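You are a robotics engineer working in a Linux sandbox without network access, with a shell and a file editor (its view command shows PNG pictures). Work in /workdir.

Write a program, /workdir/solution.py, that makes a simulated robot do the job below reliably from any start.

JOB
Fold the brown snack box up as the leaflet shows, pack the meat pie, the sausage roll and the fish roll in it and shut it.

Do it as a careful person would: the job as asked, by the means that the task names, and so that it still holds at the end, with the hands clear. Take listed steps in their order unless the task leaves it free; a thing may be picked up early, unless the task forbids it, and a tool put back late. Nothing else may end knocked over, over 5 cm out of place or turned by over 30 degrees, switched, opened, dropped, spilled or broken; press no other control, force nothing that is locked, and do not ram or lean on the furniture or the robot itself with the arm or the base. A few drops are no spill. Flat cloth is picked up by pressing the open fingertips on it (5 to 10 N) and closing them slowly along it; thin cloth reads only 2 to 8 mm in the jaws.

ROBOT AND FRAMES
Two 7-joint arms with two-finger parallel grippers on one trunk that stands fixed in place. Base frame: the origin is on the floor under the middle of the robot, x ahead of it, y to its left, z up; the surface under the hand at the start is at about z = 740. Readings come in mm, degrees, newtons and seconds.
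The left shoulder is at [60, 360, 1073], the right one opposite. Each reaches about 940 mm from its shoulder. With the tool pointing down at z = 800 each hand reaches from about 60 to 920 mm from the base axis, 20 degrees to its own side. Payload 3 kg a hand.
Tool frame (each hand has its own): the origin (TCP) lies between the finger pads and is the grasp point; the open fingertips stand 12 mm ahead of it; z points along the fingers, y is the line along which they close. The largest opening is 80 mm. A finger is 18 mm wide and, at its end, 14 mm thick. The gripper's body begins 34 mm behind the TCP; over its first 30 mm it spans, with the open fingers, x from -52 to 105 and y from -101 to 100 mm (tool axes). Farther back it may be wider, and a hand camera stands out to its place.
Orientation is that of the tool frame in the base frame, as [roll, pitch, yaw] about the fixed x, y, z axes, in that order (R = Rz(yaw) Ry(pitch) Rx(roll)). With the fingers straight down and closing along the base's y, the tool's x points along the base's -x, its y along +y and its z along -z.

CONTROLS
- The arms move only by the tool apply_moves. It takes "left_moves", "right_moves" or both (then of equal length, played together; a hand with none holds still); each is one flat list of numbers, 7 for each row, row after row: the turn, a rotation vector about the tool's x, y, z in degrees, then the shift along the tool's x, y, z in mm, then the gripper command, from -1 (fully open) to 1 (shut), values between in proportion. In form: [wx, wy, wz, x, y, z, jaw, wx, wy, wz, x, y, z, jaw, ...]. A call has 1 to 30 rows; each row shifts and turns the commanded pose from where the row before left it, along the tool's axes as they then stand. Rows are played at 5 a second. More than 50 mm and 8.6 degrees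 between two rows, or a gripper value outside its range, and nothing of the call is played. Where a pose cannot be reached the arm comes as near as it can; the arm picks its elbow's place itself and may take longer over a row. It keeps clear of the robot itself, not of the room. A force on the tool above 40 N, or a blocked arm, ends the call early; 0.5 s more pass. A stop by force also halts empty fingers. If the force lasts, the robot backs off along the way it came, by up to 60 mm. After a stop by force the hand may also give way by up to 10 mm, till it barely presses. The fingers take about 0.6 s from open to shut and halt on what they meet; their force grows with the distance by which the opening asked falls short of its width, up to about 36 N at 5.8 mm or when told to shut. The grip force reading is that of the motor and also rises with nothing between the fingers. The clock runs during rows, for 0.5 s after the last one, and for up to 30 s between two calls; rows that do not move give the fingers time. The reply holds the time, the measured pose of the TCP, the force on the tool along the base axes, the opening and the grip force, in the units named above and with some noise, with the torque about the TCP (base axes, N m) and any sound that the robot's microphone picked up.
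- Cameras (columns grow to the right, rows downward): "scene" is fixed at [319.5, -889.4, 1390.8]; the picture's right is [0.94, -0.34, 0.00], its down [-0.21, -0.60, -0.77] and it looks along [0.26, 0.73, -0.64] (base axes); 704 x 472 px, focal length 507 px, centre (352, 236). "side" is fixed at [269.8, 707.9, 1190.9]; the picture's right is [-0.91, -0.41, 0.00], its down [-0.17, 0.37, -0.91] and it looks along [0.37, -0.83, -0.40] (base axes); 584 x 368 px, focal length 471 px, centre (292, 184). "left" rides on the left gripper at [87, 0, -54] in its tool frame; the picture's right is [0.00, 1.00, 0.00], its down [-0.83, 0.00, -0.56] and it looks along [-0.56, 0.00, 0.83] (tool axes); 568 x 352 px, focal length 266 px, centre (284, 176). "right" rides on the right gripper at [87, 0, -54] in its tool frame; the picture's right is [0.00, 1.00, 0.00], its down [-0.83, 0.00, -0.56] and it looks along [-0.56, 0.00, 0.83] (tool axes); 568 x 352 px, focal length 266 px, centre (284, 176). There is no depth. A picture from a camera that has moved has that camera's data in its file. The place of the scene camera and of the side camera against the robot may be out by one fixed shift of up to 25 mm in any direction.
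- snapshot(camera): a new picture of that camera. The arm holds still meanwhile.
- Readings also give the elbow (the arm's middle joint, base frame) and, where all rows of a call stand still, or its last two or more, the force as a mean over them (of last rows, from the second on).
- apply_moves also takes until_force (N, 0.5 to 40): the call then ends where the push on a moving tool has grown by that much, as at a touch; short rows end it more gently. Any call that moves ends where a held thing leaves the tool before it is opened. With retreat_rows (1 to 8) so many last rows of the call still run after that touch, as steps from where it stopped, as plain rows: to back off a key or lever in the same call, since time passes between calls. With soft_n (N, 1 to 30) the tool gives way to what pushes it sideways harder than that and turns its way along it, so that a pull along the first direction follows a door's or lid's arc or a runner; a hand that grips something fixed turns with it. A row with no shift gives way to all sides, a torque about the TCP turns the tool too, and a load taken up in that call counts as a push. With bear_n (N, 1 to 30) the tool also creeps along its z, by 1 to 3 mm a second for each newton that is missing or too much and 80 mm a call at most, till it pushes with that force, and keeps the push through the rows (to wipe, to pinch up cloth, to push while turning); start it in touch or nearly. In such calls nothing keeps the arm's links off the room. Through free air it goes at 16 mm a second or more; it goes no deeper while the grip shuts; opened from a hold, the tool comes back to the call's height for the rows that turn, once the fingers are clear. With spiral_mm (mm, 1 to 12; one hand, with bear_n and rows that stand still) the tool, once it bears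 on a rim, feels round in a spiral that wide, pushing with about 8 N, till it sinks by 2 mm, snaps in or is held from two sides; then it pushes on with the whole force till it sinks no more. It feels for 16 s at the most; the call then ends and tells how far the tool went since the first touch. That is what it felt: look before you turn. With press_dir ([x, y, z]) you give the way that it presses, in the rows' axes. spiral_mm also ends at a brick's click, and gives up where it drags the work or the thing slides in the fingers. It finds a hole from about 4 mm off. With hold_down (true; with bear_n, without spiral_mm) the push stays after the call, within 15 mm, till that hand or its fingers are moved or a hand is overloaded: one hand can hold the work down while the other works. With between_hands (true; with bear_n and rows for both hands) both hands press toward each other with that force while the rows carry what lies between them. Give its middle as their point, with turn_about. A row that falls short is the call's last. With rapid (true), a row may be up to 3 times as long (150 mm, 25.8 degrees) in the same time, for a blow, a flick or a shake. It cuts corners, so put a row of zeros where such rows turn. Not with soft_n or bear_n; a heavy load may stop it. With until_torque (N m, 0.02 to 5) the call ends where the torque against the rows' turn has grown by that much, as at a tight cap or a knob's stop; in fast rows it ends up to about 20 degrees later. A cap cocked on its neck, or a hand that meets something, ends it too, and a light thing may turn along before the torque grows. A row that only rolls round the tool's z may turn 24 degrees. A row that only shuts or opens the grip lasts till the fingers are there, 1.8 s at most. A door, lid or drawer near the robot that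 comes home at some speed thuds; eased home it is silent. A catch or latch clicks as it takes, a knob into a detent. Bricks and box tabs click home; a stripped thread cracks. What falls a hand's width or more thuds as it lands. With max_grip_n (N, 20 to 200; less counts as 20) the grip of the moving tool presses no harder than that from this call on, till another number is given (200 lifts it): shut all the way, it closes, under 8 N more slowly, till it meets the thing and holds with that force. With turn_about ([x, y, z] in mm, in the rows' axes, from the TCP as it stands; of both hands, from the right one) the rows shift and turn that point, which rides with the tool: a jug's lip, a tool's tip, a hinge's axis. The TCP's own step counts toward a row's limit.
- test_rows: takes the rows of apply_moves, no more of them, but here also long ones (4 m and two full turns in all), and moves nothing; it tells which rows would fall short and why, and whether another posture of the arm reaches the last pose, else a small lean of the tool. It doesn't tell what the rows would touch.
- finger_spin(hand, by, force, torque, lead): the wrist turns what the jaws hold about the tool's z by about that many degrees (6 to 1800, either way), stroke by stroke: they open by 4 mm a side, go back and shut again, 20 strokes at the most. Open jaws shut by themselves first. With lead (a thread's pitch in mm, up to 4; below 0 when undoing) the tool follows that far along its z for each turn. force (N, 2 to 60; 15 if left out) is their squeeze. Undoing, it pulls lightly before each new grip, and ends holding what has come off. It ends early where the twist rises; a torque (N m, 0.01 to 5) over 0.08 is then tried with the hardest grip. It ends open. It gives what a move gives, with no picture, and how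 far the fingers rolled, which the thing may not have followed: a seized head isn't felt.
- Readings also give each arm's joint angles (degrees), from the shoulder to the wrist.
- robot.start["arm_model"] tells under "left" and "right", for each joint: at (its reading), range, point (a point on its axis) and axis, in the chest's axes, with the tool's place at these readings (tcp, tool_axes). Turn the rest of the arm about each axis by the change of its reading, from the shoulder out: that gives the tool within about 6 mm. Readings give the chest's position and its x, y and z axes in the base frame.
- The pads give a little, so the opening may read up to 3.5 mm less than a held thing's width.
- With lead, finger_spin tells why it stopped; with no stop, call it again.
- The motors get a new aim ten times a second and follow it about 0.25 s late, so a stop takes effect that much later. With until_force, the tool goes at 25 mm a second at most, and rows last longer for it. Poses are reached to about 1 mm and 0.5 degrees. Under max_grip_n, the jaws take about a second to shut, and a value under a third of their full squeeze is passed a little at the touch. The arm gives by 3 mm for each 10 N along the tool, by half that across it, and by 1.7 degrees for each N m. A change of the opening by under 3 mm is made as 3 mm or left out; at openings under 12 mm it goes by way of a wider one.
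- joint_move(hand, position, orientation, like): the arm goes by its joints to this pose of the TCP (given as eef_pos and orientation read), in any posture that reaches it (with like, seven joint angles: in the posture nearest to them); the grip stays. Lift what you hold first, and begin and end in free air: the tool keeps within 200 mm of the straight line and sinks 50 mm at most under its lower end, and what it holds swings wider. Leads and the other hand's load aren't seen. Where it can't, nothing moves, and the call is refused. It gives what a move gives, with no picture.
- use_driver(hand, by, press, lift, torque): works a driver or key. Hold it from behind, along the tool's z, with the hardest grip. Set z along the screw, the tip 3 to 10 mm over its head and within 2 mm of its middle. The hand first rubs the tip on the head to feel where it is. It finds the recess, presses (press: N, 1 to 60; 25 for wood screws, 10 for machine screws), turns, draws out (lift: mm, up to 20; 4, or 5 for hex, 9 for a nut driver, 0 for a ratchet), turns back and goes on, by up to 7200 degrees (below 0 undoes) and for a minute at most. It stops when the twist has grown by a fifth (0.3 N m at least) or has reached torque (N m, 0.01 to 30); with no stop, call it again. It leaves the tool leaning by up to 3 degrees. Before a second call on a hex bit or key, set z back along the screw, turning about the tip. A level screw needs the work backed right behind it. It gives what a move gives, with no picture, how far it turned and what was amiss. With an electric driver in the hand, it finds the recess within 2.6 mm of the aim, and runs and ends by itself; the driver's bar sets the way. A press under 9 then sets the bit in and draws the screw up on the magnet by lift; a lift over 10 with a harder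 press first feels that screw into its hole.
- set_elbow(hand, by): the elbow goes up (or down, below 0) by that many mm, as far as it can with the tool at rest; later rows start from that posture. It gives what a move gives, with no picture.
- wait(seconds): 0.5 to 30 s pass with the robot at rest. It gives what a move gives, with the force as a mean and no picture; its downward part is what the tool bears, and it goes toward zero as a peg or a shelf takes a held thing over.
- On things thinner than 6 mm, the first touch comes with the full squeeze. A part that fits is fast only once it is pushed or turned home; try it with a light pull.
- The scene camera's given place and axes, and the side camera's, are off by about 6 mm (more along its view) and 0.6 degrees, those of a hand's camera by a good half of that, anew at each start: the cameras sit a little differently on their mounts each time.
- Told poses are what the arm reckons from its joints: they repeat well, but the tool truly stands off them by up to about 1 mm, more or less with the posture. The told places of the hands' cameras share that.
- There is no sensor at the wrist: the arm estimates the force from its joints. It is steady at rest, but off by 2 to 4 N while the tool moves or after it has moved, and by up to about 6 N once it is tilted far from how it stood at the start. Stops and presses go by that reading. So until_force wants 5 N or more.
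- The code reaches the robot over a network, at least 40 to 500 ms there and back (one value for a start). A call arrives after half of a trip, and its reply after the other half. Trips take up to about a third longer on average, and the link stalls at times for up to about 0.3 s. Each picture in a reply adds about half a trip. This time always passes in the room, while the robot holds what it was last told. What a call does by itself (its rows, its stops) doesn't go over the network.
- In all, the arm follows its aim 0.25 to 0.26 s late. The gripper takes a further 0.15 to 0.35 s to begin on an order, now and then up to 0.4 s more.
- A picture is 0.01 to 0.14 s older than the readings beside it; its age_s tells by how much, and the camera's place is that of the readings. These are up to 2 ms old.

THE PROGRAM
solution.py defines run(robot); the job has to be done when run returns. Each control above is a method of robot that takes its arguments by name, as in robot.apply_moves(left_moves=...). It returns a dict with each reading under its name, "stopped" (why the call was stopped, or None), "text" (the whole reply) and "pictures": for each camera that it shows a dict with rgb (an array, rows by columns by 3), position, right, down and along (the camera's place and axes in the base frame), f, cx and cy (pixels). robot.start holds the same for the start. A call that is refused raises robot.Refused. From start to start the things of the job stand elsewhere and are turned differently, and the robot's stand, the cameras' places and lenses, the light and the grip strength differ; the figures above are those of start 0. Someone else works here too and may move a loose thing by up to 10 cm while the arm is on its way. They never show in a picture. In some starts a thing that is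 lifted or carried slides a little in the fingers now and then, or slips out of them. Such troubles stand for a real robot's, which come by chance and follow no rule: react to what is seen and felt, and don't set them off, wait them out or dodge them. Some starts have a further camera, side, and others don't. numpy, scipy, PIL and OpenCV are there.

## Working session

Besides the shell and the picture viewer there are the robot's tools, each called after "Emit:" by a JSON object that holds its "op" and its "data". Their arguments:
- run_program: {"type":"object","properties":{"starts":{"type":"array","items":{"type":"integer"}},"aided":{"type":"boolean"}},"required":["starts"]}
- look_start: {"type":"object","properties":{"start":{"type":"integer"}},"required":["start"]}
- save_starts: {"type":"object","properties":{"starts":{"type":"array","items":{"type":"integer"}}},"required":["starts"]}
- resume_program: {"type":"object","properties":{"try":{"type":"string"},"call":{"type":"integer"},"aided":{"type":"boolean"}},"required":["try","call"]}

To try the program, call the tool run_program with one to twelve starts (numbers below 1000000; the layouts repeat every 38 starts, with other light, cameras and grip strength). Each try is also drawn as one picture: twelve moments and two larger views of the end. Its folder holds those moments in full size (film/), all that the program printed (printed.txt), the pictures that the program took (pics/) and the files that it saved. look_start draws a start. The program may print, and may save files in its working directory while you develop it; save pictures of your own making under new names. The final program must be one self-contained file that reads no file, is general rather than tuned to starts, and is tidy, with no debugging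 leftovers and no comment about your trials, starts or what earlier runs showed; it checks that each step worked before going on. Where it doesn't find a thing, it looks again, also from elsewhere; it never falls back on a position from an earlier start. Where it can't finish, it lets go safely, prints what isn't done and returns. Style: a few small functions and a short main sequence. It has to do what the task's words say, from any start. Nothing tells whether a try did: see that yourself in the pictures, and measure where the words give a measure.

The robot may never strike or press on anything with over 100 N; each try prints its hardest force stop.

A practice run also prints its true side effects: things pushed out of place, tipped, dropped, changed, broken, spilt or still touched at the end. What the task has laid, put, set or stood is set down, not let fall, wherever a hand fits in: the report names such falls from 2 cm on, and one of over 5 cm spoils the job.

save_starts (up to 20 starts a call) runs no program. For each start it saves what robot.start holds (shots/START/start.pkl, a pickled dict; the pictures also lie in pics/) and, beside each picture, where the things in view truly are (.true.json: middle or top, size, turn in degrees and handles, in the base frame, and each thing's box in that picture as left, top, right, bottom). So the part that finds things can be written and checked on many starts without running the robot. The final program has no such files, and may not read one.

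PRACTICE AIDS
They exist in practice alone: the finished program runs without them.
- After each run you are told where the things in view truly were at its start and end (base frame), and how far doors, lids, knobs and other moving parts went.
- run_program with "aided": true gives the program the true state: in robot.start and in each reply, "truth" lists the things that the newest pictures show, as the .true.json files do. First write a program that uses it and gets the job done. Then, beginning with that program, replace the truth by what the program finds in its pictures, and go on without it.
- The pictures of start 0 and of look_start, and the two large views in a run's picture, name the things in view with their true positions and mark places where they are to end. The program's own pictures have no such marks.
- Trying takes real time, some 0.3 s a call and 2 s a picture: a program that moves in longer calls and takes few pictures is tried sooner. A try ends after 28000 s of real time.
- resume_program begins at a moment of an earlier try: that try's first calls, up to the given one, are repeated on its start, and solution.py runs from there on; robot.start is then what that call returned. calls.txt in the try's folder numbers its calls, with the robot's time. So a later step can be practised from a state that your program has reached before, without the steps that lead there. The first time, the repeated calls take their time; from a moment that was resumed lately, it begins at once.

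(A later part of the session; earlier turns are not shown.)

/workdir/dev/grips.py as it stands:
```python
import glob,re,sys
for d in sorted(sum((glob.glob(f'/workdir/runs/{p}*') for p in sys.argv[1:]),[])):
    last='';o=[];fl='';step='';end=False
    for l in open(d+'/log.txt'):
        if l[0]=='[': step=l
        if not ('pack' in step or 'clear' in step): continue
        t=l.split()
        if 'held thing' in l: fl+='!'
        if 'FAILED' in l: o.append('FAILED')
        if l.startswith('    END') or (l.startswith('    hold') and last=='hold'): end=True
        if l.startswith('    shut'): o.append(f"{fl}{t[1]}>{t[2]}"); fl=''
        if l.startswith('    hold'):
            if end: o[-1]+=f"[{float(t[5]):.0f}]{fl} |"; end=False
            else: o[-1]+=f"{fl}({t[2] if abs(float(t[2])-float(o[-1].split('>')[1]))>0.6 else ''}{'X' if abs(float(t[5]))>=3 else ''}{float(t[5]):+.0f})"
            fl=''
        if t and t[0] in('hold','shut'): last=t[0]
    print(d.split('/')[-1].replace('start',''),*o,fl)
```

```bash
cd /workdir; cp -r src dev/src_bak_128; python dev/grips.py 128_; for r in runs/128_*; do echo == $r; grep -E "FAILED|the force on the tool|reach|blocked" $r/log.txt | sed -E 's/ q [-0-9,]+//g; s/\| R 20,-420[^|]*//' | cut -c1-150 | awk '{print}' | head -8; done
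```

```text
128_77 37.8>36.4(X+4) 29.6>29.9(X+24) 29.6>28.1(X+6) 28.9>27.3(+1) !52.6>51.7(+0) !52.6>52.0(+1)[-0] | 37.8>36.4(X+4)[5] | 29.4>28.1(X+5)[2] | 
128_78 29.6>28.3(+1) !52.6>51.5(+1) !52.6>52.1(X+28) !52.2>52.3(+1)[-0] | 37.8>36.3(+3) 29.4>29.2(X+25) 29.1>27.6(X+8) 29.4>27.7(X+8) 29.4>27.7(X+24) 28.4>27.0(+2)[6] | 
128_82 29.9>28.4(-0) !52.6>52.1(+1) 37.6>36.2(X+4) !52.6>52.1(+1)[-0] | 37.6>36.5(+2)[8] | 29.6>28.1(+1)[2] | 
128_84 37.6>36.3(+1) 29.8>28.4(+0) !52.6>51.8(+1) !52.6>51.8(+1)[0] | 37.4>36.0(+3)[4] | 29.8>28.4(+2)[3] | 
128_88 29.9>28.3(+2) 37.6>36.1(+3) !52.6>52.6(+0)[0] | 37.4>36.1(X+4)[5] | 29.9>28.3(+2)[3] | 
128_89 52.6>52.8(-1)[-72] | FAILED !52.2>51.1(+1)[0] | 37.8>36.3(X+5)[6] | 29.8>28.3(+1)[2] | 
128_90 !52.6>51.8(+0)[-0] | 37.6>36.1(+2)[6] | 29.6>28.0(-0)[1] | 
128_91 !52.6>51.8(+1) 37.5>36.3(+2) !52.6>51.1(+1)[-0] | 37.9>36.3(X+3)[7] | 29.4>28.2(+0)[2] | 
128_92 29.8>28.3(+1) !52.6>51.6(+0) 37.4>36.1(+2) !52.6>52.2(+1)[0] | 37.8>36.3(X+4)[7] | 29.8>28.4(+2)[4] | 
128_93 !52.6>51.4(+1)[-1] | 37.8>36.4(X+4)[6] | 29.8>28.6(-0)[2] | 
128_94 !52.6>51.2(+1) 37.8>36.2(X+3) !52.6>53.4(51.8-0)[3] | 37.5>37.8(X+30) 37.5>35.8(+3)[6] | 29.8>28.2(+1)[2] | 
128_95 29.8>28.3(+0) !52.6>51.6(+1) !52.6>51.3(+1)[-0] | 37.8>37.4(X+27) 37.1>35.7(X+3)[5] | 29.6>28.2(+0)[2] | 
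== runs/128_start77
    [56.7] L -123,482,4,-72,0,0,38 e 2,0,2 F -1,0,0 36.4/2 | R 67,-239,220,108,0,0,80 e 0,0,0 F -1,0,-1 80.1/0 | stopped in row 2 (left hand): the for
    [777.2] L -34,19,7,-90,0,0,52 e 0,0,0 F -1,-1,1 52.0/2 | stopped in row 3 (left hand): the force on the tool changed by as much as was asked; the 
    [820.5] L 41,23,7,-90,0,0,38 e -1,1,5 F -1,0,1 36.9/2 | stopped in row 3 (left hand): the force on the tool changed by as much as was asked; the c
    [867.3] L 8,-60,7,0,0,0,29 e 1,-1,2 F -1,-1,1 28.1/0 | stopped in row 3 (left hand): the force on the tool changed by as much as was asked; the co
== runs/128_start78
    [754.6] L -34,19,7,-90,0,0,52 e 0,0,1 F 1,1,2 52.3/1 | stopped in row 3 (left hand): the force on the tool changed by as much as was asked; the co
    [798.9] L 41,23,7,-90,0,0,38 e 0,1,8 F 2,0,0 36.5/2 | stopped in row 2 (left hand): the force on the tool changed by as much as was asked; the com
    [895.0] L 8,-60,7,0,0,0,28 e 1,-1,4 F 2,1,1 26.9/1 | stopped in row 3 (left hand): the force on the tool changed by as much as was asked; the comm
== runs/128_start82
    [68.8] L 2,452,4,-86,0,0,30 e 0,1,0 F 1,0,3 28.4/1 | R -52,-254,220,94,0,0,80 e 0,0,0 F 1,0,-2 79.9/0 | stopped in row 2 (left hand): the force on
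    [159.0] L 136,426,4,-86,0,0,38 e 0,0,5 F 0,2,1 36.5/2 | R -52,-254,220,94,0,0,80 e 0,0,0 F 1,0,-1 79.9/0 | stopped in row 2 (left hand): the force
    [859.3] L -34,19,7,-90,0,0,52 e 0,0,1 F 3,0,1 52.1/1 | stopped in row 3 (left hand): the force on the tool changed by as much as was asked; the co
    [911.3] L 41,23,7,-90,0,0,38 e 1,0,5 F 2,1,0 36.7/2 | stopped in row 3 (left hand): the force on the tool changed by as much as was asked; the com
== runs/128_start84
    [743.9] L -34,19,7,-90,0,0,52 e 0,0,1 F -1,0,2 51.8/2 | stopped in row 3 (left hand): the force on the tool changed by as much as was asked; the c
    [787.5] L 41,23,7,-90,0,0,37 e -1,1,7 F -2,2,-1 36.0/1 | stopped in row 2 (left hand): the force on the tool changed by as much as was asked; the 
== runs/128_start88
    [82.2] L 19,406,4,-96,0,0,38 e 0,2,4 F 1,-2,0 36.1/1 | R -70,-247,220,84,0,0,80 e 0,0,0 F -2,1,-2 80.1/0 | stopped in row 2 (left hand): the force
    [674.1] L -34,19,7,-90,0,0,53 e -1,0,1 F 0,-1,1 52.6/1 | stopped in row 3 (left hand): the force on the tool changed by as much as was asked; the 
    [713.5] L 41,23,7,-90,0,0,37 e 0,1,7 F -1,-2,-2 36.4/3 | stopped in row 2 (left hand): the force on the tool changed by as much as was asked; the 
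    [757.5] L 8,-60,7,0,0,0,30 e 0,-1,3 F -1,-1,0 28.6/2 | stopped in row 3 (left hand): the force on the tool changed by as much as was asked; the co
== runs/128_start89
  FAILED the meat pie has slipped
    [690.3] L -29,305,4,-105,0,0,53 e 0,1,6 F 1,0,3 52.6/0 | stopped in row 1 (left hand): the force on the tool changed by as much as was asked; the 
    [740.0] L -34,19,7,-90,0,0,51 e 0,0,1 F 2,2,1 51.1/2 | stopped in row 3 (left hand): the force on the tool changed by as much as was asked; the co
    [786.2] L 41,23,7,-90,0,0,38 e 0,0,7 F -1,-1,0 36.3/1 | stopped in row 2 (left hand): the force on the tool changed by as much as was asked; the c
== runs/128_start90
    [673.5] L -34,19,7,-90,0,0,52 e 0,1,1 F 0,0,0 51.8/2 | stopped in row 3 (left hand): the force on the tool changed by as much as was asked; the co
    [720.6] L 41,23,7,-90,0,0,38 e 0,1,7 F -1,0,-1 36.4/2 | stopped in row 2 (left hand): the force on the tool changed by as much as was asked; the c
== runs/128_start91
    [677.0] L -34,19,7,-90,0,0,51 e 0,0,1 F 0,0,-2 51.1/2 | stopped in row 3 (left hand): the force on the tool changed by as much as was asked; the c
    [719.5] L 41,23,7,-90,0,0,38 e 0,0,6 F 1,-2,-4 36.3/2 | stopped in row 3 (left hand): the force on the tool changed by as much as was asked; the c
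== runs/128_start92
    [116.5] L -87,540,4,-88,0,0,37 e 0,0,4 F -1,0,-1 36.0/1 | R -19,-251,220,92,0,0,80 e 0,0,0 F 2,0,0 80.0/0 | stopped in row 2 (left hand): the forc
    [755.5] L -34,19,7,-90,0,0,52 e 0,0,1 F -1,-1,-2 52.2/1 | stopped in row 3 (left hand): the force on the tool changed by as much as was asked; the
    [795.9] L 41,23,7,-90,0,0,38 e 0,0,4 F 0,1,-2 36.4/2 | stopped in row 3 (left hand): the force on the tool changed by as much as was asked; the co
    [841.3] L 8,-60,7,0,0,0,30 e 1,0,4 F -2,-1,-2 28.9/2 | stopped in row 3 (left hand): the force on the tool changed by as much as was asked; the co
== runs/128_start93
    [746.7] L -34,19,7,-90,0,0,51 e 0,0,1 F 1,0,1 51.3/1 | stopped in row 3 (left hand): the force on the tool changed by as much as was asked; the co
    [787.4] L 41,23,7,-90,0,0,38 e 0,0,6 F 1,2,0 37.2/3 | stopped in row 3 (left hand): the force on the tool changed by as much as was asked; the com
== runs/128_start94
    [680.0] L -34,19,7,-90,0,0,53 e 0,0,0 F -1,1,3 51.8/1 | stopped in row 3 (left hand): the force on the tool changed by as much as was asked; the c
    [730.6] L 41,23,7,-90,0,0,37 e 0,1,7 F -2,0,2 36.2/2 | stopped in row 2 (left hand): the force on the tool changed by as much as was asked; the co
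    [771.8] L 8,-60,7,0,0,0,30 e 1,-1,3 F 0,1,2 28.8/3 | stopped in row 3 (left hand): the force on the tool changed by as much as was asked; the comm
== runs/128_start95
    [424.4] L 0,92,14,0,0,0,14 e 1,-1,1 F 0,-2,0 17.2/12 | R 0,-135,2,90,20,0,0 e 2,-2,4 F -1,1,2 0.0/0 | stopped in row 5 (right hand): the force on 
    [716.6] L -34,19,7,-90,0,0,51 e 0,0,1 F 1,0,0 51.3/2 | stopped in row 3 (left hand): the force on the tool changed by as much as was asked; the co
    [768.0] L 41,23,7,-90,0,0,37 e 0,0,6 F 0,-1,-2 35.7/1 | stopped in row 3 (left hand): the force on the tool changed by as much as was asked; the c
```

```bash
cd /workdir; python mk.py final; awk 'length>120' solution.py | wc -l; python -m pyflakes solution.py 2>&1 | head; grep -n "#" solution.py | cut -c1-160; grep -n "print(" solution.py
```

```text
1221 lines
0
python3.13: No module named pyflakes
19:HALF = 1.35  # half the card's thickness
66:# ---------------------------------------------------------------- seeing
77:        least = min(0.05, 0.45 * np.median(tints)) if tints.size else 0.05  # in reddish light the table is less green
236:Blob = namedtuple('Blob', 'place width slenderness')  # a place is x, y and the way of the thing's length
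259:# ---------------------------------------------------------------- moving
263:ELBOW_OUT = 28  # the third joint's angle that keeps the forearms clear of each other
351:        # Jaws that settle on something report a lost hold, and a hand that only holds the card down may feel a jolt.
401:# ---------------------------------------------------------------- keeping track of the box
485:# ---------------------------------------------------------------- moving the box about
491:CORNERS = np.array([(98, 171.5), (90.5, -349.5)])  # a finger in the flat card's inner corners, front and back
507:    sides = np.where(need + 0.3 * need[::-1] > 0, -1, 1)  # a push at one end swings the other end back
573:# ---------------------------------------------------------------- folding
649:        yaw = sx * sy * (angle - 90) - 180 * (sx < 0 < sy)  # the left wrist has more room turned the other way round
812:# ---------------------------------------------------------------- pastries
814:# The rim is the height of the outline seen from above, the gaps are the gentlest and the firmest opening to grip with,
815:# and the give is how far, in pixels of the hand's camera, it may settle in a sound grip.
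820:LOW, HIGH = 38, 72  # the heights that take a pastry over the others and over the box's wall
1102:# ---------------------------------------------------------------- shutting
1153:# ---------------------------------------------------------------- the job
1159:STEPS = [  # what is done, how, and the angles at which the creases should rest after it
823:def footprint(place, length=115, width=55):
906:    ends = [end for end in (1, -1) if not covered(footprint(place, 230, 26) + 25 * end * unit(place[2]), others)]
907:    if not ends or not covered(footprint(place, 22, width + 44), others):
1035:    near = max(cv2.pointPolygonTest(zone, point.tolist(), True) for point in footprint(place)) > -margin
1043:            ground = np.insert(footprint(spot, 135 + margin, width + 54 + margin), 2, 0, axis=1)
1083:    taken = [covered(footprint(other.slot, 70, other.width - 16), [(place, width, 0)])
1085:    if seen == kind and not any(taken) and (np.abs(footprint(place, 90, width - 16)) < (92, 96)).all():
1194:            print(f'Could not {name}: the {wrong[0]} stands at {cell.angle(wrong[0]):.0f} degrees.')
1196:            print(f'Could not {name}: {trouble}.')
1218:            print('Not done:', ', '.join(name for name, *_ in STEPS[k:]) + '.')
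1220:    print('The box is folded, packed and shut.')
```

Emit:
{"op": "run_program", "data": {"starts": [96,97,98,99,100,101,102,103,104,105,106,107], "aided": false}}

```text
start 96: the program ran to its end; ended at 811 s after 370 calls; force stops 0; side effects: none; picture: runs/129_start96/film.png
truly, at the start (base frame, mm): brown snack box middle [594.0, -205.0, 741.0], turned -175.0 degrees; meat pie middle [483.0, 105.0, 753.0], turned 117.0 degrees; brown snack box inside top [594.0, -207.0, 743.0], turned -175.0 degrees; sausage roll middle [634.0, 150.0, 753.0], turned 175.0 degrees; fish roll middle [641.0, 279.0, 752.0], turned -113.0 degrees; brown snack box right side middle [476.0, -215.0, 741.0], turned to 0.0 degrees (shut 90.0, open 0.0); brown snack box right front ear middle [466.0, -93.0, 741.0], turned to -0.0 degrees (shut 90.0, open 0.0); brown snack box right back ear middle [487.0, -337.0, 741.0], turned to 0.0 degrees (shut 90.0, open 0.0); brown snack box front wall middle [584.0, -82.0, 741.0], turned to -0.0 degrees (shut 90.0, open 0.0); brown snack box back wall middle [605.0, -328.0, 741.0], turned to -0.0 degrees (shut 90.0, open 0.0); brown snack box wall top middle [581.0, -53.0, 741.0], turned to -0.0 degrees (shut 90.0, open 0.0); brown snack box inner wall middle [579.0, -23.0, 741.0], turned to -0.0 degrees (shut 90.0, open 0.0); brown snack box left side middle [712.0, -195.0, 741.0], turned to 0.0 degrees (shut 90.0, open 0.0); brown snack box left front ear middle [701.0, -73.0, 741.0], turned to -0.0 degrees (shut 90.0, open 0.0); brown snack box right lid wing middle [507.0, -458.0, 741.0], turned to 0.0 degrees (shut 90.0, open 0.0); brown snack box left back ear middle [722.0, -317.0, 741.0], turned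 to 0.0 degrees (shut 90.0, open 0.0)
truly, at the end (base frame, mm): brown snack box middle [493.0, -19.0, 741.0], turned -180.0 degrees; meat pie middle [459.0, 1.0, 756.0], turned 90.0 degrees; brown snack box inside top [493.0, -20.0, 743.0], turned -180.0 degrees; sausage roll middle [537.0, 4.0, 756.0], turned 90.0 degrees; fish roll middle [504.0, -79.0, 755.0], turned 0.0 degrees; brown snack box wall top middle [493.0, 75.0, 795.0], turned to 87.0 degrees (shut 90.0, open 0.0); brown snack box right front ear middle [431.0, 75.0, 768.0], turned to 89.6 degrees (shut 90.0, open 0.0); brown snack box front wall middle [493.0, 78.0, 768.0], turned to 89.5 degrees (shut 90.0, open 0.0); brown snack box inner wall middle [493.0, 72.0, 769.0], turned to 93.4 degrees (shut 90.0, open 0.0); brown snack box lid flap middle [493.0, 67.0, 769.0], turned to 85.4 degrees (shut 90.0, open 0.0); brown snack box right lid wing middle [407.0, -23.0, 772.0], turned to 91.0 degrees (shut 90.0, open 0.0); brown snack box right side middle [402.0, -19.0, 768.0], turned to 90.4 degrees (shut 90.0, open 0.0); brown snack box lid middle [493.0, -26.0, 793.0], turned to 93.2 degrees (shut 90.0, open 0.0); brown snack box left front ear middle [555.0, 75.0, 768.0], turned to 89.6 degrees (shut 90.0, open 0.0); brown snack box back wall middle [494.0, -116.0, 768.0], turned to 88.0 degrees (shut 90.0, open 0.0); brown snack box left back ear middle [556.0, -111.0, 768.0], turned to 92.3 degrees (shut 90.0, open 0.0)
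truly, parts that move: brown snack box right side turns from 90 (shut) to 0 (open) degrees: 0 at the start, 0 to 158.8 on the way, 90.4 at the end; brown snack box right front ear turns from 90 (shut) to 0 (open) degrees: -0 at the start, -71.2 to 144.2 on the way, 89.6 at the end; brown snack box right back ear turns from 90 (shut) to 0 (open) degrees: 0 at the start, -71.1 to 169.3 on the way, 92.6 at the end; brown snack box front wall turns from 90 (shut) to 0 (open) degrees: -0 at the start, -0.1 to 90.5 on the way, 89.5 at the end; brown snack box back wall turns from 90 (shut) to 0 (open) degrees: -0 at the start, -4.9 to 90.6 on the way, 88 at the end; brown snack box wall top turns from 90 (shut) to 0 (open) degrees: -0 at the start, -0.1 to 142.5 on the way, 87 at the end; brown snack box inner wall turns from 90 (shut) to 0 (open) degrees: -0 at the start, -7.7 to 109.7 on the way, 93.4 at the end; brown snack box left side turns from 90 (shut) to 0 (open) degrees: 0 at the start, 0 to 155.4 on the way, 89.7 at the end
The box is folded, packed and shut.

start 97: the program ran to its end; ended at 869 s after 410 calls; force stops 0; side effects: none; picture: runs/129_start97/film.png
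truly, at the start (base frame, mm): brown snack box middle [662.0, -133.0, 741.0], turned -173.0 degrees; meat pie middle [467.0, 172.0, 753.0], turned 96.0 degrees; brown snack box inside top [662.0, -134.0, 743.0], turned -173.0 degrees; sausage roll middle [626.0, 305.0, 753.0], turned -91.0 degrees; fish roll middle [715.0, 173.0, 752.0], turned -102.0 degrees; brown snack box right side middle [545.0, -147.0, 741.0], turned to 0.0 degrees (shut 90.0, open 0.0); brown snack box right back ear middle [559.0, -269.0, 741.0], turned to 0.0 degrees (shut 90.0, open 0.0); brown snack box back wall middle [677.0, -255.0, 741.0], turned to -0.0 degrees (shut 90.0, open 0.0); brown snack box right front ear middle [530.0, -25.0, 741.0], turned to -0.0 degrees (shut 90.0, open 0.0); brown snack box front wall middle [647.0, -10.0, 741.0], turned to -0.0 degrees (shut 90.0, open 0.0); brown snack box wall top middle [644.0, 19.0, 741.0], turned to -0.0 degrees (shut 90.0, open 0.0); brown snack box left side middle [779.0, -119.0, 741.0], turned to 0.0 degrees (shut 90.0, open 0.0); brown snack box inner wall middle [640.0, 48.0, 741.0], turned to -0.0 degrees (shut 90.0, open 0.0); brown snack box left back ear middle [794.0, -240.0, 741.0], turned to 0.0 degrees (shut 90.0, open 0.0); brown snack box left front ear middle [764.0, 3.0, 741.0], turned to -0.0 degrees (shut 90.0, open 0.0); brown snack box right lid wing middle [584.0, -389.0, 741.0], turned to 0.0 degrees (shut 90.0, open 0.0)
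truly, at the end (base frame, mm): brown snack box middle [529.0, -24.0, 741.0], turned -180.0 degrees; meat pie middle [496.0, -4.0, 756.0], turned 90.0 degrees; brown snack box inside top [529.0, -26.0, 743.0], turned -180.0 degrees; sausage roll middle [572.0, -2.0, 756.0], turned -90.0 degrees; fish roll middle [538.0, -86.0, 755.0], turned 0.0 degrees; brown snack box wall top middle [529.0, 70.0, 795.0], turned to 87.8 degrees (shut 90.0, open 0.0); brown snack box right front ear middle [467.0, 69.0, 768.0], turned to 89.6 degrees (shut 90.0, open 0.0); brown snack box front wall middle [529.0, 73.0, 768.0], turned to 89.5 degrees (shut 90.0, open 0.0); brown snack box inner wall middle [529.0, 66.0, 769.0], turned to 92.7 degrees (shut 90.0, open 0.0); brown snack box lid flap middle [529.0, 62.0, 766.0], turned to 84.2 degrees (shut 90.0, open 0.0); brown snack box right side middle [438.0, -24.0, 768.0], turned to 90.3 degrees (shut 90.0, open 0.0); brown snack box right lid wing middle [443.0, -28.0, 770.0], turned to 92.1 degrees (shut 90.0, open 0.0); brown snack box lid middle [529.0, -31.0, 791.0], turned to 94.1 degrees (shut 90.0, open 0.0); brown snack box left front ear middle [591.0, 70.0, 768.0], turned to 89.6 degrees (shut 90.0, open 0.0); brown snack box back wall middle [529.0, -122.0, 768.0], turned to 87.7 degrees (shut 90.0, open 0.0); brown snack box left back ear middle [592.0, -117.0, 768.0], turned to 89.5 degrees (shut 90.0, open 0.0)
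truly, parts that move: brown snack box right side turns from 90 (shut) to 0 (open) degrees: 0 at the start, 0 to 158.9 on the way, 90.3 at the end; brown snack box right back ear turns from 90 (shut) to 0 (open) degrees: 0 at the start, -71.5 to 168.6 on the way, 89.5 at the end; brown snack box back wall turns from 90 (shut) to 0 (open) degrees: -0 at the start, -6 to 90.6 on the way, 87.7 at the end; brown snack box right front ear turns from 90 (shut) to 0 (open) degrees: -0 at the start, -71.6 to 143.5 on the way, 89.6 at the end; brown snack box front wall turns from 90 (shut) to 0 (open) degrees: -0 at the start, -0.3 to 90.7 on the way, 89.5 at the end; brown snack box wall top turns from 90 (shut) to 0 (open) degrees: -0 at the start, -0 to 145.3 on the way, 87.8 at the end; brown snack box left side turns from 90 (shut) to 0 (open) degrees: 0 at the start, 0 to 154.9 on the way, 89.5 at the end; brown snack box inner wall turns from 90 (shut) to 0 (open) degrees: -0 at the start, -10.2 to 107.9 on the way, 92.7 at the end
The box is folded, packed and shut.

start 98: the program ran to its end; ended at 890 s after 403 calls; force stops 0; side effects: none; picture: runs/129_start98/film.png
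truly, at the start (base frame, mm): brown snack box middle [562.0, -248.0, 741.0], turned 180.0 degrees; meat pie middle [485.0, 56.0, 753.0], turned -116.0 degrees; brown snack box inside top [562.0, -249.0, 743.0], turned 180.0 degrees; sausage roll middle [729.0, 5.0, 753.0], turned 107.0 degrees; fish roll middle [622.0, 63.0, 752.0], turned -106.0 degrees; brown snack box inner wall middle [563.0, -65.0, 741.0], turned to -0.0 degrees (shut 90.0, open 0.0); brown snack box right side middle [444.0, -247.0, 741.0], turned to 0.0 degrees (shut 90.0, open 0.0); brown snack box right back ear middle [444.0, -370.0, 741.0], turned to 0.0 degrees (shut 90.0, open 0.0); brown snack box wall top middle [563.0, -94.0, 741.0], turned to -0.0 degrees (shut 90.0, open 0.0); brown snack box right front ear middle [445.0, -125.0, 741.0], turned to -0.0 degrees (shut 90.0, open 0.0); brown snack box back wall middle [562.0, -371.0, 741.0], turned to -0.0 degrees (shut 90.0, open 0.0); brown snack box front wall middle [563.0, -124.0, 741.0], turned to -0.0 degrees (shut 90.0, open 0.0); brown snack box right lid wing middle [454.0, -492.0, 741.0], turned to 0.0 degrees (shut 90.0, open 0.0); brown snack box lid middle [562.0, -489.0, 741.0], turned to 0.0 degrees (shut 90.0, open 0.0); brown snack box left front ear middle [681.0, -125.0, 741.0], turned to -0.0 degrees (shut 90.0, open 0.0); brown snack box left side middle [681.0, -248.0, 741.0], turned to 0.0 degrees (shut 90.0, open 0.0)
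truly, at the end (base frame, mm): brown snack box middle [494.0, -20.0, 741.0], turned -180.0 degrees; meat pie middle [457.0, -1.0, 756.0], turned -89.0 degrees; brown snack box inside top [494.0, -22.0, 743.0], turned -180.0 degrees; sausage roll middle [536.0, 3.0, 756.0], turned 92.0 degrees; fish roll middle [506.0, -79.0, 755.0], turned 1.0 degrees; brown snack box wall top middle [493.0, 73.0, 795.0], turned to 83.6 degrees (shut 90.0, open 0.0); brown snack box right front ear middle [431.0, 73.0, 768.0], turned to 89.6 degrees (shut 90.0, open 0.0); brown snack box front wall middle [493.0, 77.0, 768.0], turned to 89.5 degrees (shut 90.0, open 0.0); brown snack box inner wall middle [493.0, 70.0, 769.0], turned to 96.1 degrees (shut 90.0, open 0.0); brown snack box lid flap middle [493.0, 66.0, 767.0], turned to 86.1 degrees (shut 90.0, open 0.0); brown snack box right side middle [403.0, -21.0, 768.0], turned to 90.5 degrees (shut 90.0, open 0.0); brown snack box right lid wing middle [408.0, -24.0, 771.0], turned to 94.0 degrees (shut 90.0, open 0.0); brown snack box lid middle [494.0, -27.0, 792.0], turned to 93.3 degrees (shut 90.0, open 0.0); brown snack box left front ear middle [556.0, 74.0, 768.0], turned to 89.6 degrees (shut 90.0, open 0.0); brown snack box back wall middle [495.0, -117.0, 768.0], turned to 88.4 degrees (shut 90.0, open 0.0); brown snack box left back ear middle [557.0, -110.0, 768.0], turned to 95.2 degrees (shut 90.0, open 0.0)
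truly, parts that move: brown snack box inner wall turns from 90 (shut) to 0 (open) degrees: -0 at the start, -7 to 109.1 on the way, 96.1 at the end; brown snack box right side turns from 90 (shut) to 0 (open) degrees: 0 at the start, 0 to 157.9 on the way, 90.5 at the end; brown snack box right back ear turns from 90 (shut) to 0 (open) degrees: 0 at the start, -68.5 to 169 on the way, 96.2 at the end; brown snack box wall top turns from 90 (shut) to 0 (open) degrees: -0 at the start, -0.1 to 140.7 on the way, 83.6 at the end; brown snack box right front ear turns from 90 (shut) to 0 (open) degrees: -0 at the start, -68.5 to 143.9 on the way, 89.6 at the end; brown snack box back wall turns from 90 (shut) to 0 (open) degrees: -0 at the start, -3.7 to 90.7 on the way, 88.4 at the end; brown snack box front wall turns from 90 (shut) to 0 (open) degrees: -0 at the start, -0.1 to 90.5 on the way, 89.5 at the end; brown snack box right lid wing turns from 90 (shut) to 0 (open) degrees: 0 at the start, 0 to 165 on the way, 94 at the end
The box is folded, packed and shut.

start 99: the program ran to its end; ended at 876 s after 383 calls; force stops 0; side effects: none; picture: runs/129_start99/film.png
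truly, at the start (base frame, mm): brown snack box middle [655.0, -108.0, 741.0], turned 151.0 degrees; meat pie middle [614.0, 199.0, 753.0], turned -153.0 degrees; brown snack box inside top [654.0, -110.0, 743.0], turned 151.0 degrees; sausage roll middle [795.0, 225.0, 753.0], turned 126.0 degrees; fish roll middle [564.0, 325.0, 752.0], turned -168.0 degrees; brown snack box back wall middle [596.0, -216.0, 741.0], turned to -0.0 degrees (shut 90.0, open 0.0); brown snack box right side middle [552.0, -51.0, 741.0], turned to 0.0 degrees (shut 90.0, open 0.0); brown snack box right back ear middle [493.0, -158.0, 741.0], turned to 0.0 degrees (shut 90.0, open 0.0); brown snack box left side middle [759.0, -165.0, 741.0], turned to 0.0 degrees (shut 90.0, open 0.0); brown snack box left back ear middle [699.0, -272.0, 741.0], turned to 0.0 degrees (shut 90.0, open 0.0); brown snack box front wall middle [715.0, 0.0, 741.0], turned to -0.0 degrees (shut 90.0, open 0.0); brown snack box right front ear middle [611.0, 56.0, 741.0], turned to -0.0 degrees (shut 90.0, open 0.0); brown snack box lid middle [538.0, -319.0, 741.0], turned to 0.0 degrees (shut 90.0, open 0.0); brown snack box right lid wing middle [442.0, -270.0, 741.0], turned to 0.0 degrees (shut 90.0, open 0.0); brown snack box wall top middle [729.0, 26.0, 741.0], turned to -0.0 degrees (shut 90.0, open 0.0); brown snack box left front ear middle [818.0, -58.0, 741.0], turned to -0.0 degrees (shut 90.0, open 0.0)
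truly, at the end (base frame, mm): brown snack box middle [584.0, -22.0, 741.0], turned -179.0 degrees; meat pie middle [549.0, -1.0, 756.0], turned 91.0 degrees; brown snack box inside top [584.0, -24.0, 743.0], turned -179.0 degrees; sausage roll middle [626.0, 2.0, 756.0], turned 91.0 degrees; fish roll middle [594.0, -82.0, 755.0], turned -179.0 degrees; brown snack box wall top middle [583.0, 71.0, 794.0], turned to 91.9 degrees (shut 90.0, open 0.0); brown snack box right front ear middle [520.0, 70.0, 768.0], turned to 89.6 degrees (shut 90.0, open 0.0); brown snack box front wall middle [583.0, 75.0, 768.0], turned to 89.5 degrees (shut 90.0, open 0.0); brown snack box inner wall middle [583.0, 68.0, 768.0], turned to 87.9 degrees (shut 90.0, open 0.0); brown snack box lid flap middle [583.0, 63.0, 766.0], turned to 84.9 degrees (shut 90.0, open 0.0); brown snack box right side middle [492.0, -23.0, 768.0], turned to 89.9 degrees (shut 90.0, open 0.0); brown snack box right lid wing middle [498.0, -27.0, 770.0], turned to 91.9 degrees (shut 90.0, open 0.0); brown snack box lid middle [584.0, -29.0, 791.0], turned to 94.2 degrees (shut 90.0, open 0.0); brown snack box left front ear middle [645.0, 72.0, 768.0], turned to 89.6 degrees (shut 90.0, open 0.0); brown snack box back wall middle [585.0, -120.0, 768.0], turned to 87.8 degrees (shut 90.0, open 0.0); brown snack box left back ear middle [647.0, -114.0, 768.0], turned to 90.3 degrees (shut 90.0, open 0.0)
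truly, parts that move: brown snack box back wall turns from 90 (shut) to 0 (open) degrees: -0 at the start, -5.4 to 90.6 on the way, 87.8 at the end; brown snack box right side turns from 90 (shut) to 0 (open) degrees: 0 at the start, 0 to 158.7 on the way, 89.9 at the end; brown snack box right back ear turns from 90 (shut) to 0 (open) degrees: 0 at the start, -70.8 to 169.9 on the way, 90.4 at the end; brown snack box left side turns from 90 (shut) to 0 (open) degrees: 0 at the start, 0 to 154.3 on the way, 89.9 at the end; brown snack box left back ear turns from 90 (shut) to 0 (open) degrees: 0 at the start, -56.3 to 165.8 on the way, 90.3 at the end; brown snack box front wall turns from 90 (shut) to 0 (open) degrees: -0 at the start, -4.9 to 90.8 on the way, 89.5 at the end; brown snack box right front ear turns from 90 (shut) to 0 (open) degrees: -0 at the start, -70.8 to 144.3 on the way, 89.6 at the end; brown snack box lid turns from 90 (shut) to 0 (open) degrees: 0 at the start, -1.8 to 94.2 on the way, 94.2 at the end
The box is folded, packed and shut.

start 100: the program ran to its end; ended at 931 s after 396 calls; force stops 0; side effects: none; picture: runs/129_start100/film.png
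truly, at the start (base frame, mm): brown snack box middle [636.0, -60.0, 741.0], turned 161.0 degrees; meat pie middle [486.0, 327.0, 753.0], turned 74.0 degrees; brown snack box inside top [635.0, -61.0, 743.0], turned 161.0 degrees; sausage roll middle [681.0, 254.0, 753.0], turned -176.0 degrees; fish roll middle [660.0, 190.0, 752.0], turned -10.0 degrees; brown snack box back wall middle [595.0, -176.0, 741.0], turned to -0.0 degrees (shut 90.0, open 0.0); brown snack box left back ear middle [706.0, -215.0, 741.0], turned to 0.0 degrees (shut 90.0, open 0.0); brown snack box left lid wing middle [656.0, -327.0, 741.0], turned to 0.0 degrees (shut 90.0, open 0.0); brown snack box lid middle [555.0, -287.0, 741.0], turned to 0.0 degrees (shut 90.0, open 0.0); brown snack box left side middle [747.0, -99.0, 741.0], turned to 0.0 degrees (shut 90.0, open 0.0); brown snack box right back ear middle [484.0, -136.0, 741.0], turned to 0.0 degrees (shut 90.0, open 0.0); brown snack box right lid wing middle [453.0, -255.0, 741.0], turned to 0.0 degrees (shut 90.0, open 0.0); brown snack box lid flap middle [518.0, -394.0, 741.0], turned to 0.0 degrees (shut 90.0, open 0.0); brown snack box right side middle [525.0, -20.0, 741.0], turned to 0.0 degrees (shut 90.0, open 0.0); brown snack box left front ear middle [788.0, 16.0, 741.0], turned to -0.0 degrees (shut 90.0, open 0.0); brown snack box front wall middle [677.0, 56.0, 741.0], turned to -0.0 degrees (shut 90.0, open 0.0)
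truly, at the end (base frame, mm): brown snack box middle [532.0, -23.0, 741.0], turned 180.0 degrees; meat pie middle [496.0, -5.0, 756.0], turned 90.0 degrees; brown snack box inside top [532.0, -25.0, 743.0], turned 180.0 degrees; sausage roll middle [576.0, -1.0, 756.0], turned 90.0 degrees; fish roll middle [542.0, -85.0, 755.0], turned 0.0 degrees; brown snack box wall top middle [532.0, 70.0, 795.0], turned to 88.1 degrees (shut 90.0, open 0.0); brown snack box right front ear middle [470.0, 70.0, 768.0], turned to 89.6 degrees (shut 90.0, open 0.0); brown snack box front wall middle [532.0, 73.0, 768.0], turned to 89.5 degrees (shut 90.0, open 0.0); brown snack box lid flap middle [532.0, 62.0, 770.0], turned to 86.6 degrees (shut 90.0, open 0.0); brown snack box inner wall middle [532.0, 66.0, 769.0], turned to 91.3 degrees (shut 90.0, open 0.0); brown snack box right lid wing middle [447.0, -27.0, 772.0], turned to 93.9 degrees (shut 90.0, open 0.0); brown snack box right side middle [440.0, -23.0, 768.0], turned to 89.5 degrees (shut 90.0, open 0.0); brown snack box lid middle [532.0, -30.0, 793.0], turned to 92.9 degrees (shut 90.0, open 0.0); brown snack box left front ear middle [595.0, 70.0, 768.0], turned to 89.6 degrees (shut 90.0, open 0.0); brown snack box back wall middle [532.0, -121.0, 768.0], turned to 87.8 degrees (shut 90.0, open 0.0); brown snack box left back ear middle [594.0, -116.0, 768.0], turned to 91.4 degrees (shut 90.0, open 0.0)
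truly, parts that move: brown snack box back wall turns from 90 (shut) to 0 (open) degrees: -0 at the start, -6.9 to 90.6 on the way, 87.8 at the end; brown snack box left back ear turns from 90 (shut) to 0 (open) degrees: 0 at the start, -53.5 to 169.2 on the way, 91.4 at the end; brown snack box left lid wing turns from 90 (shut) to 0 (open) degrees: 0 at the start, 0 to 165.7 on the way, 94.8 at the end; brown snack box lid turns from 90 (shut) to 0 (open) degrees: 0 at the start, -1.8 to 92.9 on the way, 92.9 at the end; brown snack box left side turns from 90 (shut) to 0 (open) degrees: 0 at the start, 0 to 154.8 on the way, 89.7 at the end; brown snack box right back ear turns from 90 (shut) to 0 (open) degrees: 0 at the start, -72.6 to 166.8 on the way, 91.3 at the end; brown snack box right lid wing turns from 90 (shut) to 0 (open) degrees: 0 at the start, 0 to 164.3 on the way, 93.9 at the end; brown snack box lid flap turns from 90 (shut) to 0 (open) degrees: 0 at the start, 0 to 103 on the way, 86.6 at the end
The box is folded, packed and shut.

start 101: the program ran to its end; ended at 914 s after 357 calls; force stops 0; side effects: none; picture: runs/129_start101/film.png
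truly, at the start (base frame, mm): brown snack box middle [573.0, -126.0, 741.0], turned 168.0 degrees; meat pie middle [456.0, 385.0, 753.0], turned 95.0 degrees; brown snack box inside top [573.0, -127.0, 743.0], turned 168.0 degrees; sausage roll middle [829.0, 206.0, 753.0], turned 86.0 degrees; fish roll middle [683.0, 300.0, 752.0], turned 97.0 degrees; brown snack box right side middle [458.0, -102.0, 741.0], turned to 0.0 degrees (shut 90.0, open 0.0); brown snack box back wall middle [548.0, -246.0, 741.0], turned to -0.0 degrees (shut 90.0, open 0.0); brown snack box right back ear middle [433.0, -222.0, 741.0], turned to 0.0 degrees (shut 90.0, open 0.0); brown snack box left side middle [689.0, -150.0, 741.0], turned to 0.0 degrees (shut 90.0, open 0.0); brown snack box front wall middle [598.0, -5.0, 741.0], turned to -0.0 degrees (shut 90.0, open 0.0); brown snack box right front ear middle [483.0, 18.0, 741.0], turned to -0.0 degrees (shut 90.0, open 0.0); brown snack box left back ear middle [664.0, -270.0, 741.0], turned to 0.0 degrees (shut 90.0, open 0.0); brown snack box lid middle [524.0, -362.0, 741.0], turned to 0.0 degrees (shut 90.0, open 0.0); brown snack box right lid wing middle [418.0, -343.0, 741.0], turned to 0.0 degrees (shut 90.0, open 0.0); brown snack box wall top middle [604.0, 24.0, 741.0], turned to -0.0 degrees (shut 90.0, open 0.0); brown snack box inner wall middle [610.0, 53.0, 741.0], turned to -0.0 degrees (shut 90.0, open 0.0)
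truly, at the end (base frame, mm): brown snack box middle [495.0, -18.0, 741.0], turned -179.0 degrees; meat pie middle [461.0, 0.0, 756.0], turned 90.0 degrees; brown snack box inside top [495.0, -19.0, 743.0], turned -179.0 degrees; sausage roll middle [537.0, 2.0, 756.0], turned 90.0 degrees; fish roll middle [502.0, -80.0, 755.0], turned -180.0 degrees; brown snack box wall top middle [494.0, 76.0, 795.0], turned to 87.3 degrees (shut 90.0, open 0.0); brown snack box right front ear middle [432.0, 75.0, 768.0], turned to 89.6 degrees (shut 90.0, open 0.0); brown snack box front wall middle [494.0, 79.0, 768.0], turned to 89.5 degrees (shut 90.0, open 0.0); brown snack box inner wall middle [494.0, 72.0, 769.0], turned to 92.9 degrees (shut 90.0, open 0.0); brown snack box lid flap middle [494.0, 68.0, 768.0], turned to 85.0 degrees (shut 90.0, open 0.0); brown snack box right side middle [403.0, -19.0, 768.0], turned to 90.1 degrees (shut 90.0, open 0.0); brown snack box right lid wing middle [410.0, -23.0, 771.0], turned to 94.3 degrees (shut 90.0, open 0.0); brown snack box lid middle [495.0, -25.0, 792.0], turned to 93.7 degrees (shut 90.0, open 0.0); brown snack box left front ear middle [556.0, 76.0, 768.0], turned to 89.6 degrees (shut 90.0, open 0.0); brown snack box back wall middle [496.0, -115.0, 768.0], turned to 87.7 degrees (shut 90.0, open 0.0); brown snack box left back ear middle [558.0, -111.0, 768.0], turned to 89.5 degrees (shut 90.0, open 0.0)
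truly, parts that move: brown snack box right side turns from 90 (shut) to 0 (open) degrees: 0 at the start, 0 to 159 on the way, 90.1 at the end; brown snack box back wall turns from 90 (shut) to 0 (open) degrees: -0 at the start, -5.4 to 90.7 on the way, 87.7 at the end; brown snack box right back ear turns from 90 (shut) to 0 (open) degrees: 0 at the start, -71.8 to 168.3 on the way, 89.5 at the end; brown snack box left side turns from 90 (shut) to 0 (open) degrees: 0 at the start, 0 to 154.7 on the way, 89.7 at the end; brown snack box front wall turns from 90 (shut) to 0 (open) degrees: -0 at the start, -0.1 to 90.6 on the way, 89.5 at the end; brown snack box right front ear turns from 90 (shut) to 0 (open) degrees: -0 at the start, -71.9 to 143.8 on the way, 89.6 at the end; brown snack box left back ear turns from 90 (shut) to 0 (open) degrees: 0 at the start, -52.9 to 167.9 on the way, 89.5 at the end; brown snack box lid turns from 90 (shut) to 0 (open) degrees: 0 at the start, -1.9 to 93.7 on the way, 93.7 at the end
The box is folded, packed and shut.

start 102: the program ran to its end; ended at 890 s after 407 calls; force stops 0; side effects: none; picture: runs/129_start102/film.png
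truly, at the start (base frame, mm): brown snack box middle [670.0, -176.0, 741.0], turned -165.0 degrees; meat pie middle [525.0, 190.0, 753.0], turned -95.0 degrees; brown snack box inside top [670.0, -178.0, 743.0], turned -165.0 degrees; sausage roll middle [664.0, 201.0, 753.0], turned -14.0 degrees; fish roll middle [816.0, 130.0, 752.0], turned -164.0 degrees; brown snack box right side middle [555.0, -206.0, 741.0], turned to 0.0 degrees (shut 90.0, open 0.0); brown snack box right back ear middle [586.0, -324.0, 741.0], turned to 0.0 degrees (shut 90.0, open 0.0); brown snack box back wall middle [701.0, -295.0, 741.0], turned to -0.0 degrees (shut 90.0, open 0.0); brown snack box right front ear middle [525.0, -87.0, 741.0], turned to -0.0 degrees (shut 90.0, open 0.0); brown snack box right lid wing middle [627.0, -440.0, 741.0], turned to 0.0 degrees (shut 90.0, open 0.0); brown snack box lid middle [731.0, -410.0, 741.0], turned to 0.0 degrees (shut 90.0, open 0.0); brown snack box front wall middle [639.0, -57.0, 741.0], turned to -0.0 degrees (shut 90.0, open 0.0); brown snack box left side middle [784.0, -146.0, 741.0], turned to 0.0 degrees (shut 90.0, open 0.0); brown snack box left back ear middle [815.0, -265.0, 741.0], turned to 0.0 degrees (shut 90.0, open 0.0); brown snack box wall top middle [631.0, -28.0, 741.0], turned to -0.0 degrees (shut 90.0, open 0.0); brown snack box inner wall middle [624.0, 1.0, 741.0], turned to -0.0 degrees (shut 90.0, open 0.0)
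truly, at the end (base frame, mm): brown snack box middle [531.0, -21.0, 741.0], turned -180.0 degrees; meat pie middle [497.0, -1.0, 756.0], turned -90.0 degrees; brown snack box inside top [531.0, -23.0, 743.0], turned -180.0 degrees; sausage roll middle [575.0, 2.0, 756.0], turned -90.0 degrees; fish roll middle [542.0, -81.0, 755.0], turned -180.0 degrees; brown snack box wall top middle [531.0, 72.0, 795.0], turned to 84.9 degrees (shut 90.0, open 0.0); brown snack box right front ear middle [468.0, 72.0, 768.0], turned to 89.6 degrees (shut 90.0, open 0.0); brown snack box front wall middle [530.0, 76.0, 768.0], turned to 89.5 degrees (shut 90.0, open 0.0); brown snack box inner wall middle [531.0, 69.0, 769.0], turned to 94.6 degrees (shut 90.0, open 0.0); brown snack box lid flap middle [531.0, 64.0, 767.0], turned to 86.4 degrees (shut 90.0, open 0.0); brown snack box right side middle [440.0, -22.0, 768.0], turned to 90.2 degrees (shut 90.0, open 0.0); brown snack box right lid wing middle [445.0, -25.0, 771.0], turned to 92.6 degrees (shut 90.0, open 0.0); brown snack box lid middle [531.0, -28.0, 792.0], turned to 93.2 degrees (shut 90.0, open 0.0); brown snack box left front ear middle [593.0, 73.0, 768.0], turned to 89.6 degrees (shut 90.0, open 0.0); brown snack box back wall middle [532.0, -119.0, 768.0], turned to 88.5 degrees (shut 90.0, open 0.0); brown snack box left back ear middle [594.0, -111.0, 768.0], turned to 96.3 degrees (shut 90.0, open 0.0)
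truly, parts that move: brown snack box right side turns from 90 (shut) to 0 (open) degrees: 0 at the start, 0 to 158.9 on the way, 90.2 at the end; brown snack box right back ear turns from 90 (shut) to 0 (open) degrees: 0 at the start, -71.7 to 168.2 on the way, 95.7 at the end; brown snack box back wall turns from 90 (shut) to 0 (open) degrees: -0 at the start, -4.2 to 90.7 on the way, 88.5 at the end; brown snack box right front ear turns from 90 (shut) to 0 (open) degrees: -0 at the start, -71.7 to 143.8 on the way, 89.6 at the end; brown snack box right lid wing turns from 90 (shut) to 0 (open) degrees: 0 at the start, 0 to 162.7 on the way, 92.6 at the end; brown snack box lid turns from 90 (shut) to 0 (open) degrees: 0 at the start, -1.9 to 93.2 on the way, 93.2 at the end; brown snack box front wall turns from 90 (shut) to 0 (open) degrees: -0 at the start, -3.2 to 90.8 on the way, 89.5 at the end; brown snack box left side turns from 90 (shut) to 0 (open) degrees: 0 at the start, 0 to 154.9 on the way, 89.7 at the end
The box is folded, packed and shut.

start 103: the program ran to its end; ended at 916 s after 373 calls; force stops 0; side effects: none; picture: runs/129_start103/film.png
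truly, at the start (base frame, mm): brown snack box middle [569.0, -95.0, 741.0], turned -150.0 degrees; meat pie middle [422.0, 224.0, 753.0], turned 30.0 degrees; brown snack box inside top [570.0, -96.0, 743.0], turned -150.0 degrees; sausage roll middle [735.0, 234.0, 753.0], turned 107.0 degrees; fish roll middle [578.0, 320.0, 752.0], turned 176.0 degrees; brown snack box right side middle [466.0, -153.0, 741.0], turned to 0.0 degrees (shut 90.0, open 0.0); brown snack box right back ear middle [527.0, -260.0, 741.0], turned to 0.0 degrees (shut 90.0, open 0.0); brown snack box back wall middle [630.0, -202.0, 741.0], turned to -0.0 degrees (shut 90.0, open 0.0); brown snack box right front ear middle [406.0, -46.0, 741.0], turned to -0.0 degrees (shut 90.0, open 0.0); brown snack box front wall middle [508.0, 13.0, 741.0], turned to -0.0 degrees (shut 90.0, open 0.0); brown snack box right lid wing middle [596.0, -361.0, 741.0], turned to 0.0 degrees (shut 90.0, open 0.0); brown snack box left side middle [672.0, -36.0, 741.0], turned to 0.0 degrees (shut 90.0, open 0.0); brown snack box lid middle [688.0, -304.0, 741.0], turned to 0.0 degrees (shut 90.0, open 0.0); brown snack box left back ear middle [732.0, -143.0, 741.0], turned to 0.0 degrees (shut 90.0, open 0.0); brown snack box wall top middle [493.0, 38.0, 741.0], turned to -0.0 degrees (shut 90.0, open 0.0); brown snack box inner wall middle [479.0, 64.0, 741.0], turned to -0.0 degrees (shut 90.0, open 0.0)
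truly, at the end (base frame, mm): brown snack box middle [495.0, -20.0, 741.0], turned -180.0 degrees; meat pie middle [461.0, 0.0, 756.0], turned -90.0 degrees; brown snack box inside top [495.0, -22.0, 743.0], turned -180.0 degrees; sausage roll middle [537.0, 2.0, 756.0], turned 90.0 degrees; fish roll middle [504.0, -82.0, 755.0], turned -180.0 degrees; brown snack box wall top middle [494.0, 73.0, 795.0], turned to 84.7 degrees (shut 90.0, open 0.0); brown snack box right front ear middle [432.0, 73.0, 768.0], turned to 89.6 degrees (shut 90.0, open 0.0); brown snack box front wall middle [494.0, 77.0, 768.0], turned to 89.6 degrees (shut 90.0, open 0.0); brown snack box inner wall middle [494.0, 70.0, 769.0], turned to 95.8 degrees (shut 90.0, open 0.0); brown snack box lid flap middle [494.0, 66.0, 767.0], turned to 84.9 degrees (shut 90.0, open 0.0); brown snack box right side middle [403.0, -20.0, 768.0], turned to 90.2 degrees (shut 90.0, open 0.0); brown snack box right lid wing middle [409.0, -24.0, 771.0], turned to 92.9 degrees (shut 90.0, open 0.0); brown snack box lid middle [495.0, -27.0, 792.0], turned to 93.5 degrees (shut 90.0, open 0.0); brown snack box left front ear middle [557.0, 74.0, 768.0], turned to 89.6 degrees (shut 90.0, open 0.0); brown snack box back wall middle [495.0, -118.0, 768.0], turned to 88.2 degrees (shut 90.0, open 0.0); brown snack box left back ear middle [557.0, -111.0, 768.0], turned to 93.8 degrees (shut 90.0, open 0.0)
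truly, parts that move: brown snack box right side turns from 90 (shut) to 0 (open) degrees: 0 at the start, 0 to 159.2 on the way, 90.2 at the end; brown snack box right back ear turns from 90 (shut) to 0 (open) degrees: 0 at the start, -72.6 to 169.8 on the way, 94.3 at the end; brown snack box back wall turns from 90 (shut) to 0 (open) degrees: -0 at the start, -4.2 to 90.7 on the way, 88.2 at the end; brown snack box right front ear turns from 90 (shut) to 0 (open) degrees: -0 at the start, -72.7 to 144 on the way, 89.6 at the end; brown snack box front wall turns from 90 (shut) to 0 (open) degrees: -0 at the start, -0.3 to 90.6 on the way, 89.6 at the end; brown snack box right lid wing turns from 90 (shut) to 0 (open) degrees: 0 at the start, 0 to 162.3 on the way, 92.9 at the end; brown snack box left side turns from 90 (shut) to 0 (open) degrees: 0 at the start, 0 to 155 on the way, 89.5 at the end; brown snack box lid turns from 90 (shut) to 0 (open) degrees: 0 at the start, -2 to 93.5 on the way, 93.5 at the end
The box is folded, packed and shut.

start 104: the program ran to its end; ended at 151 s after 97 calls; force stops 0; side effects: none; picture: runs/129_start104/film.png
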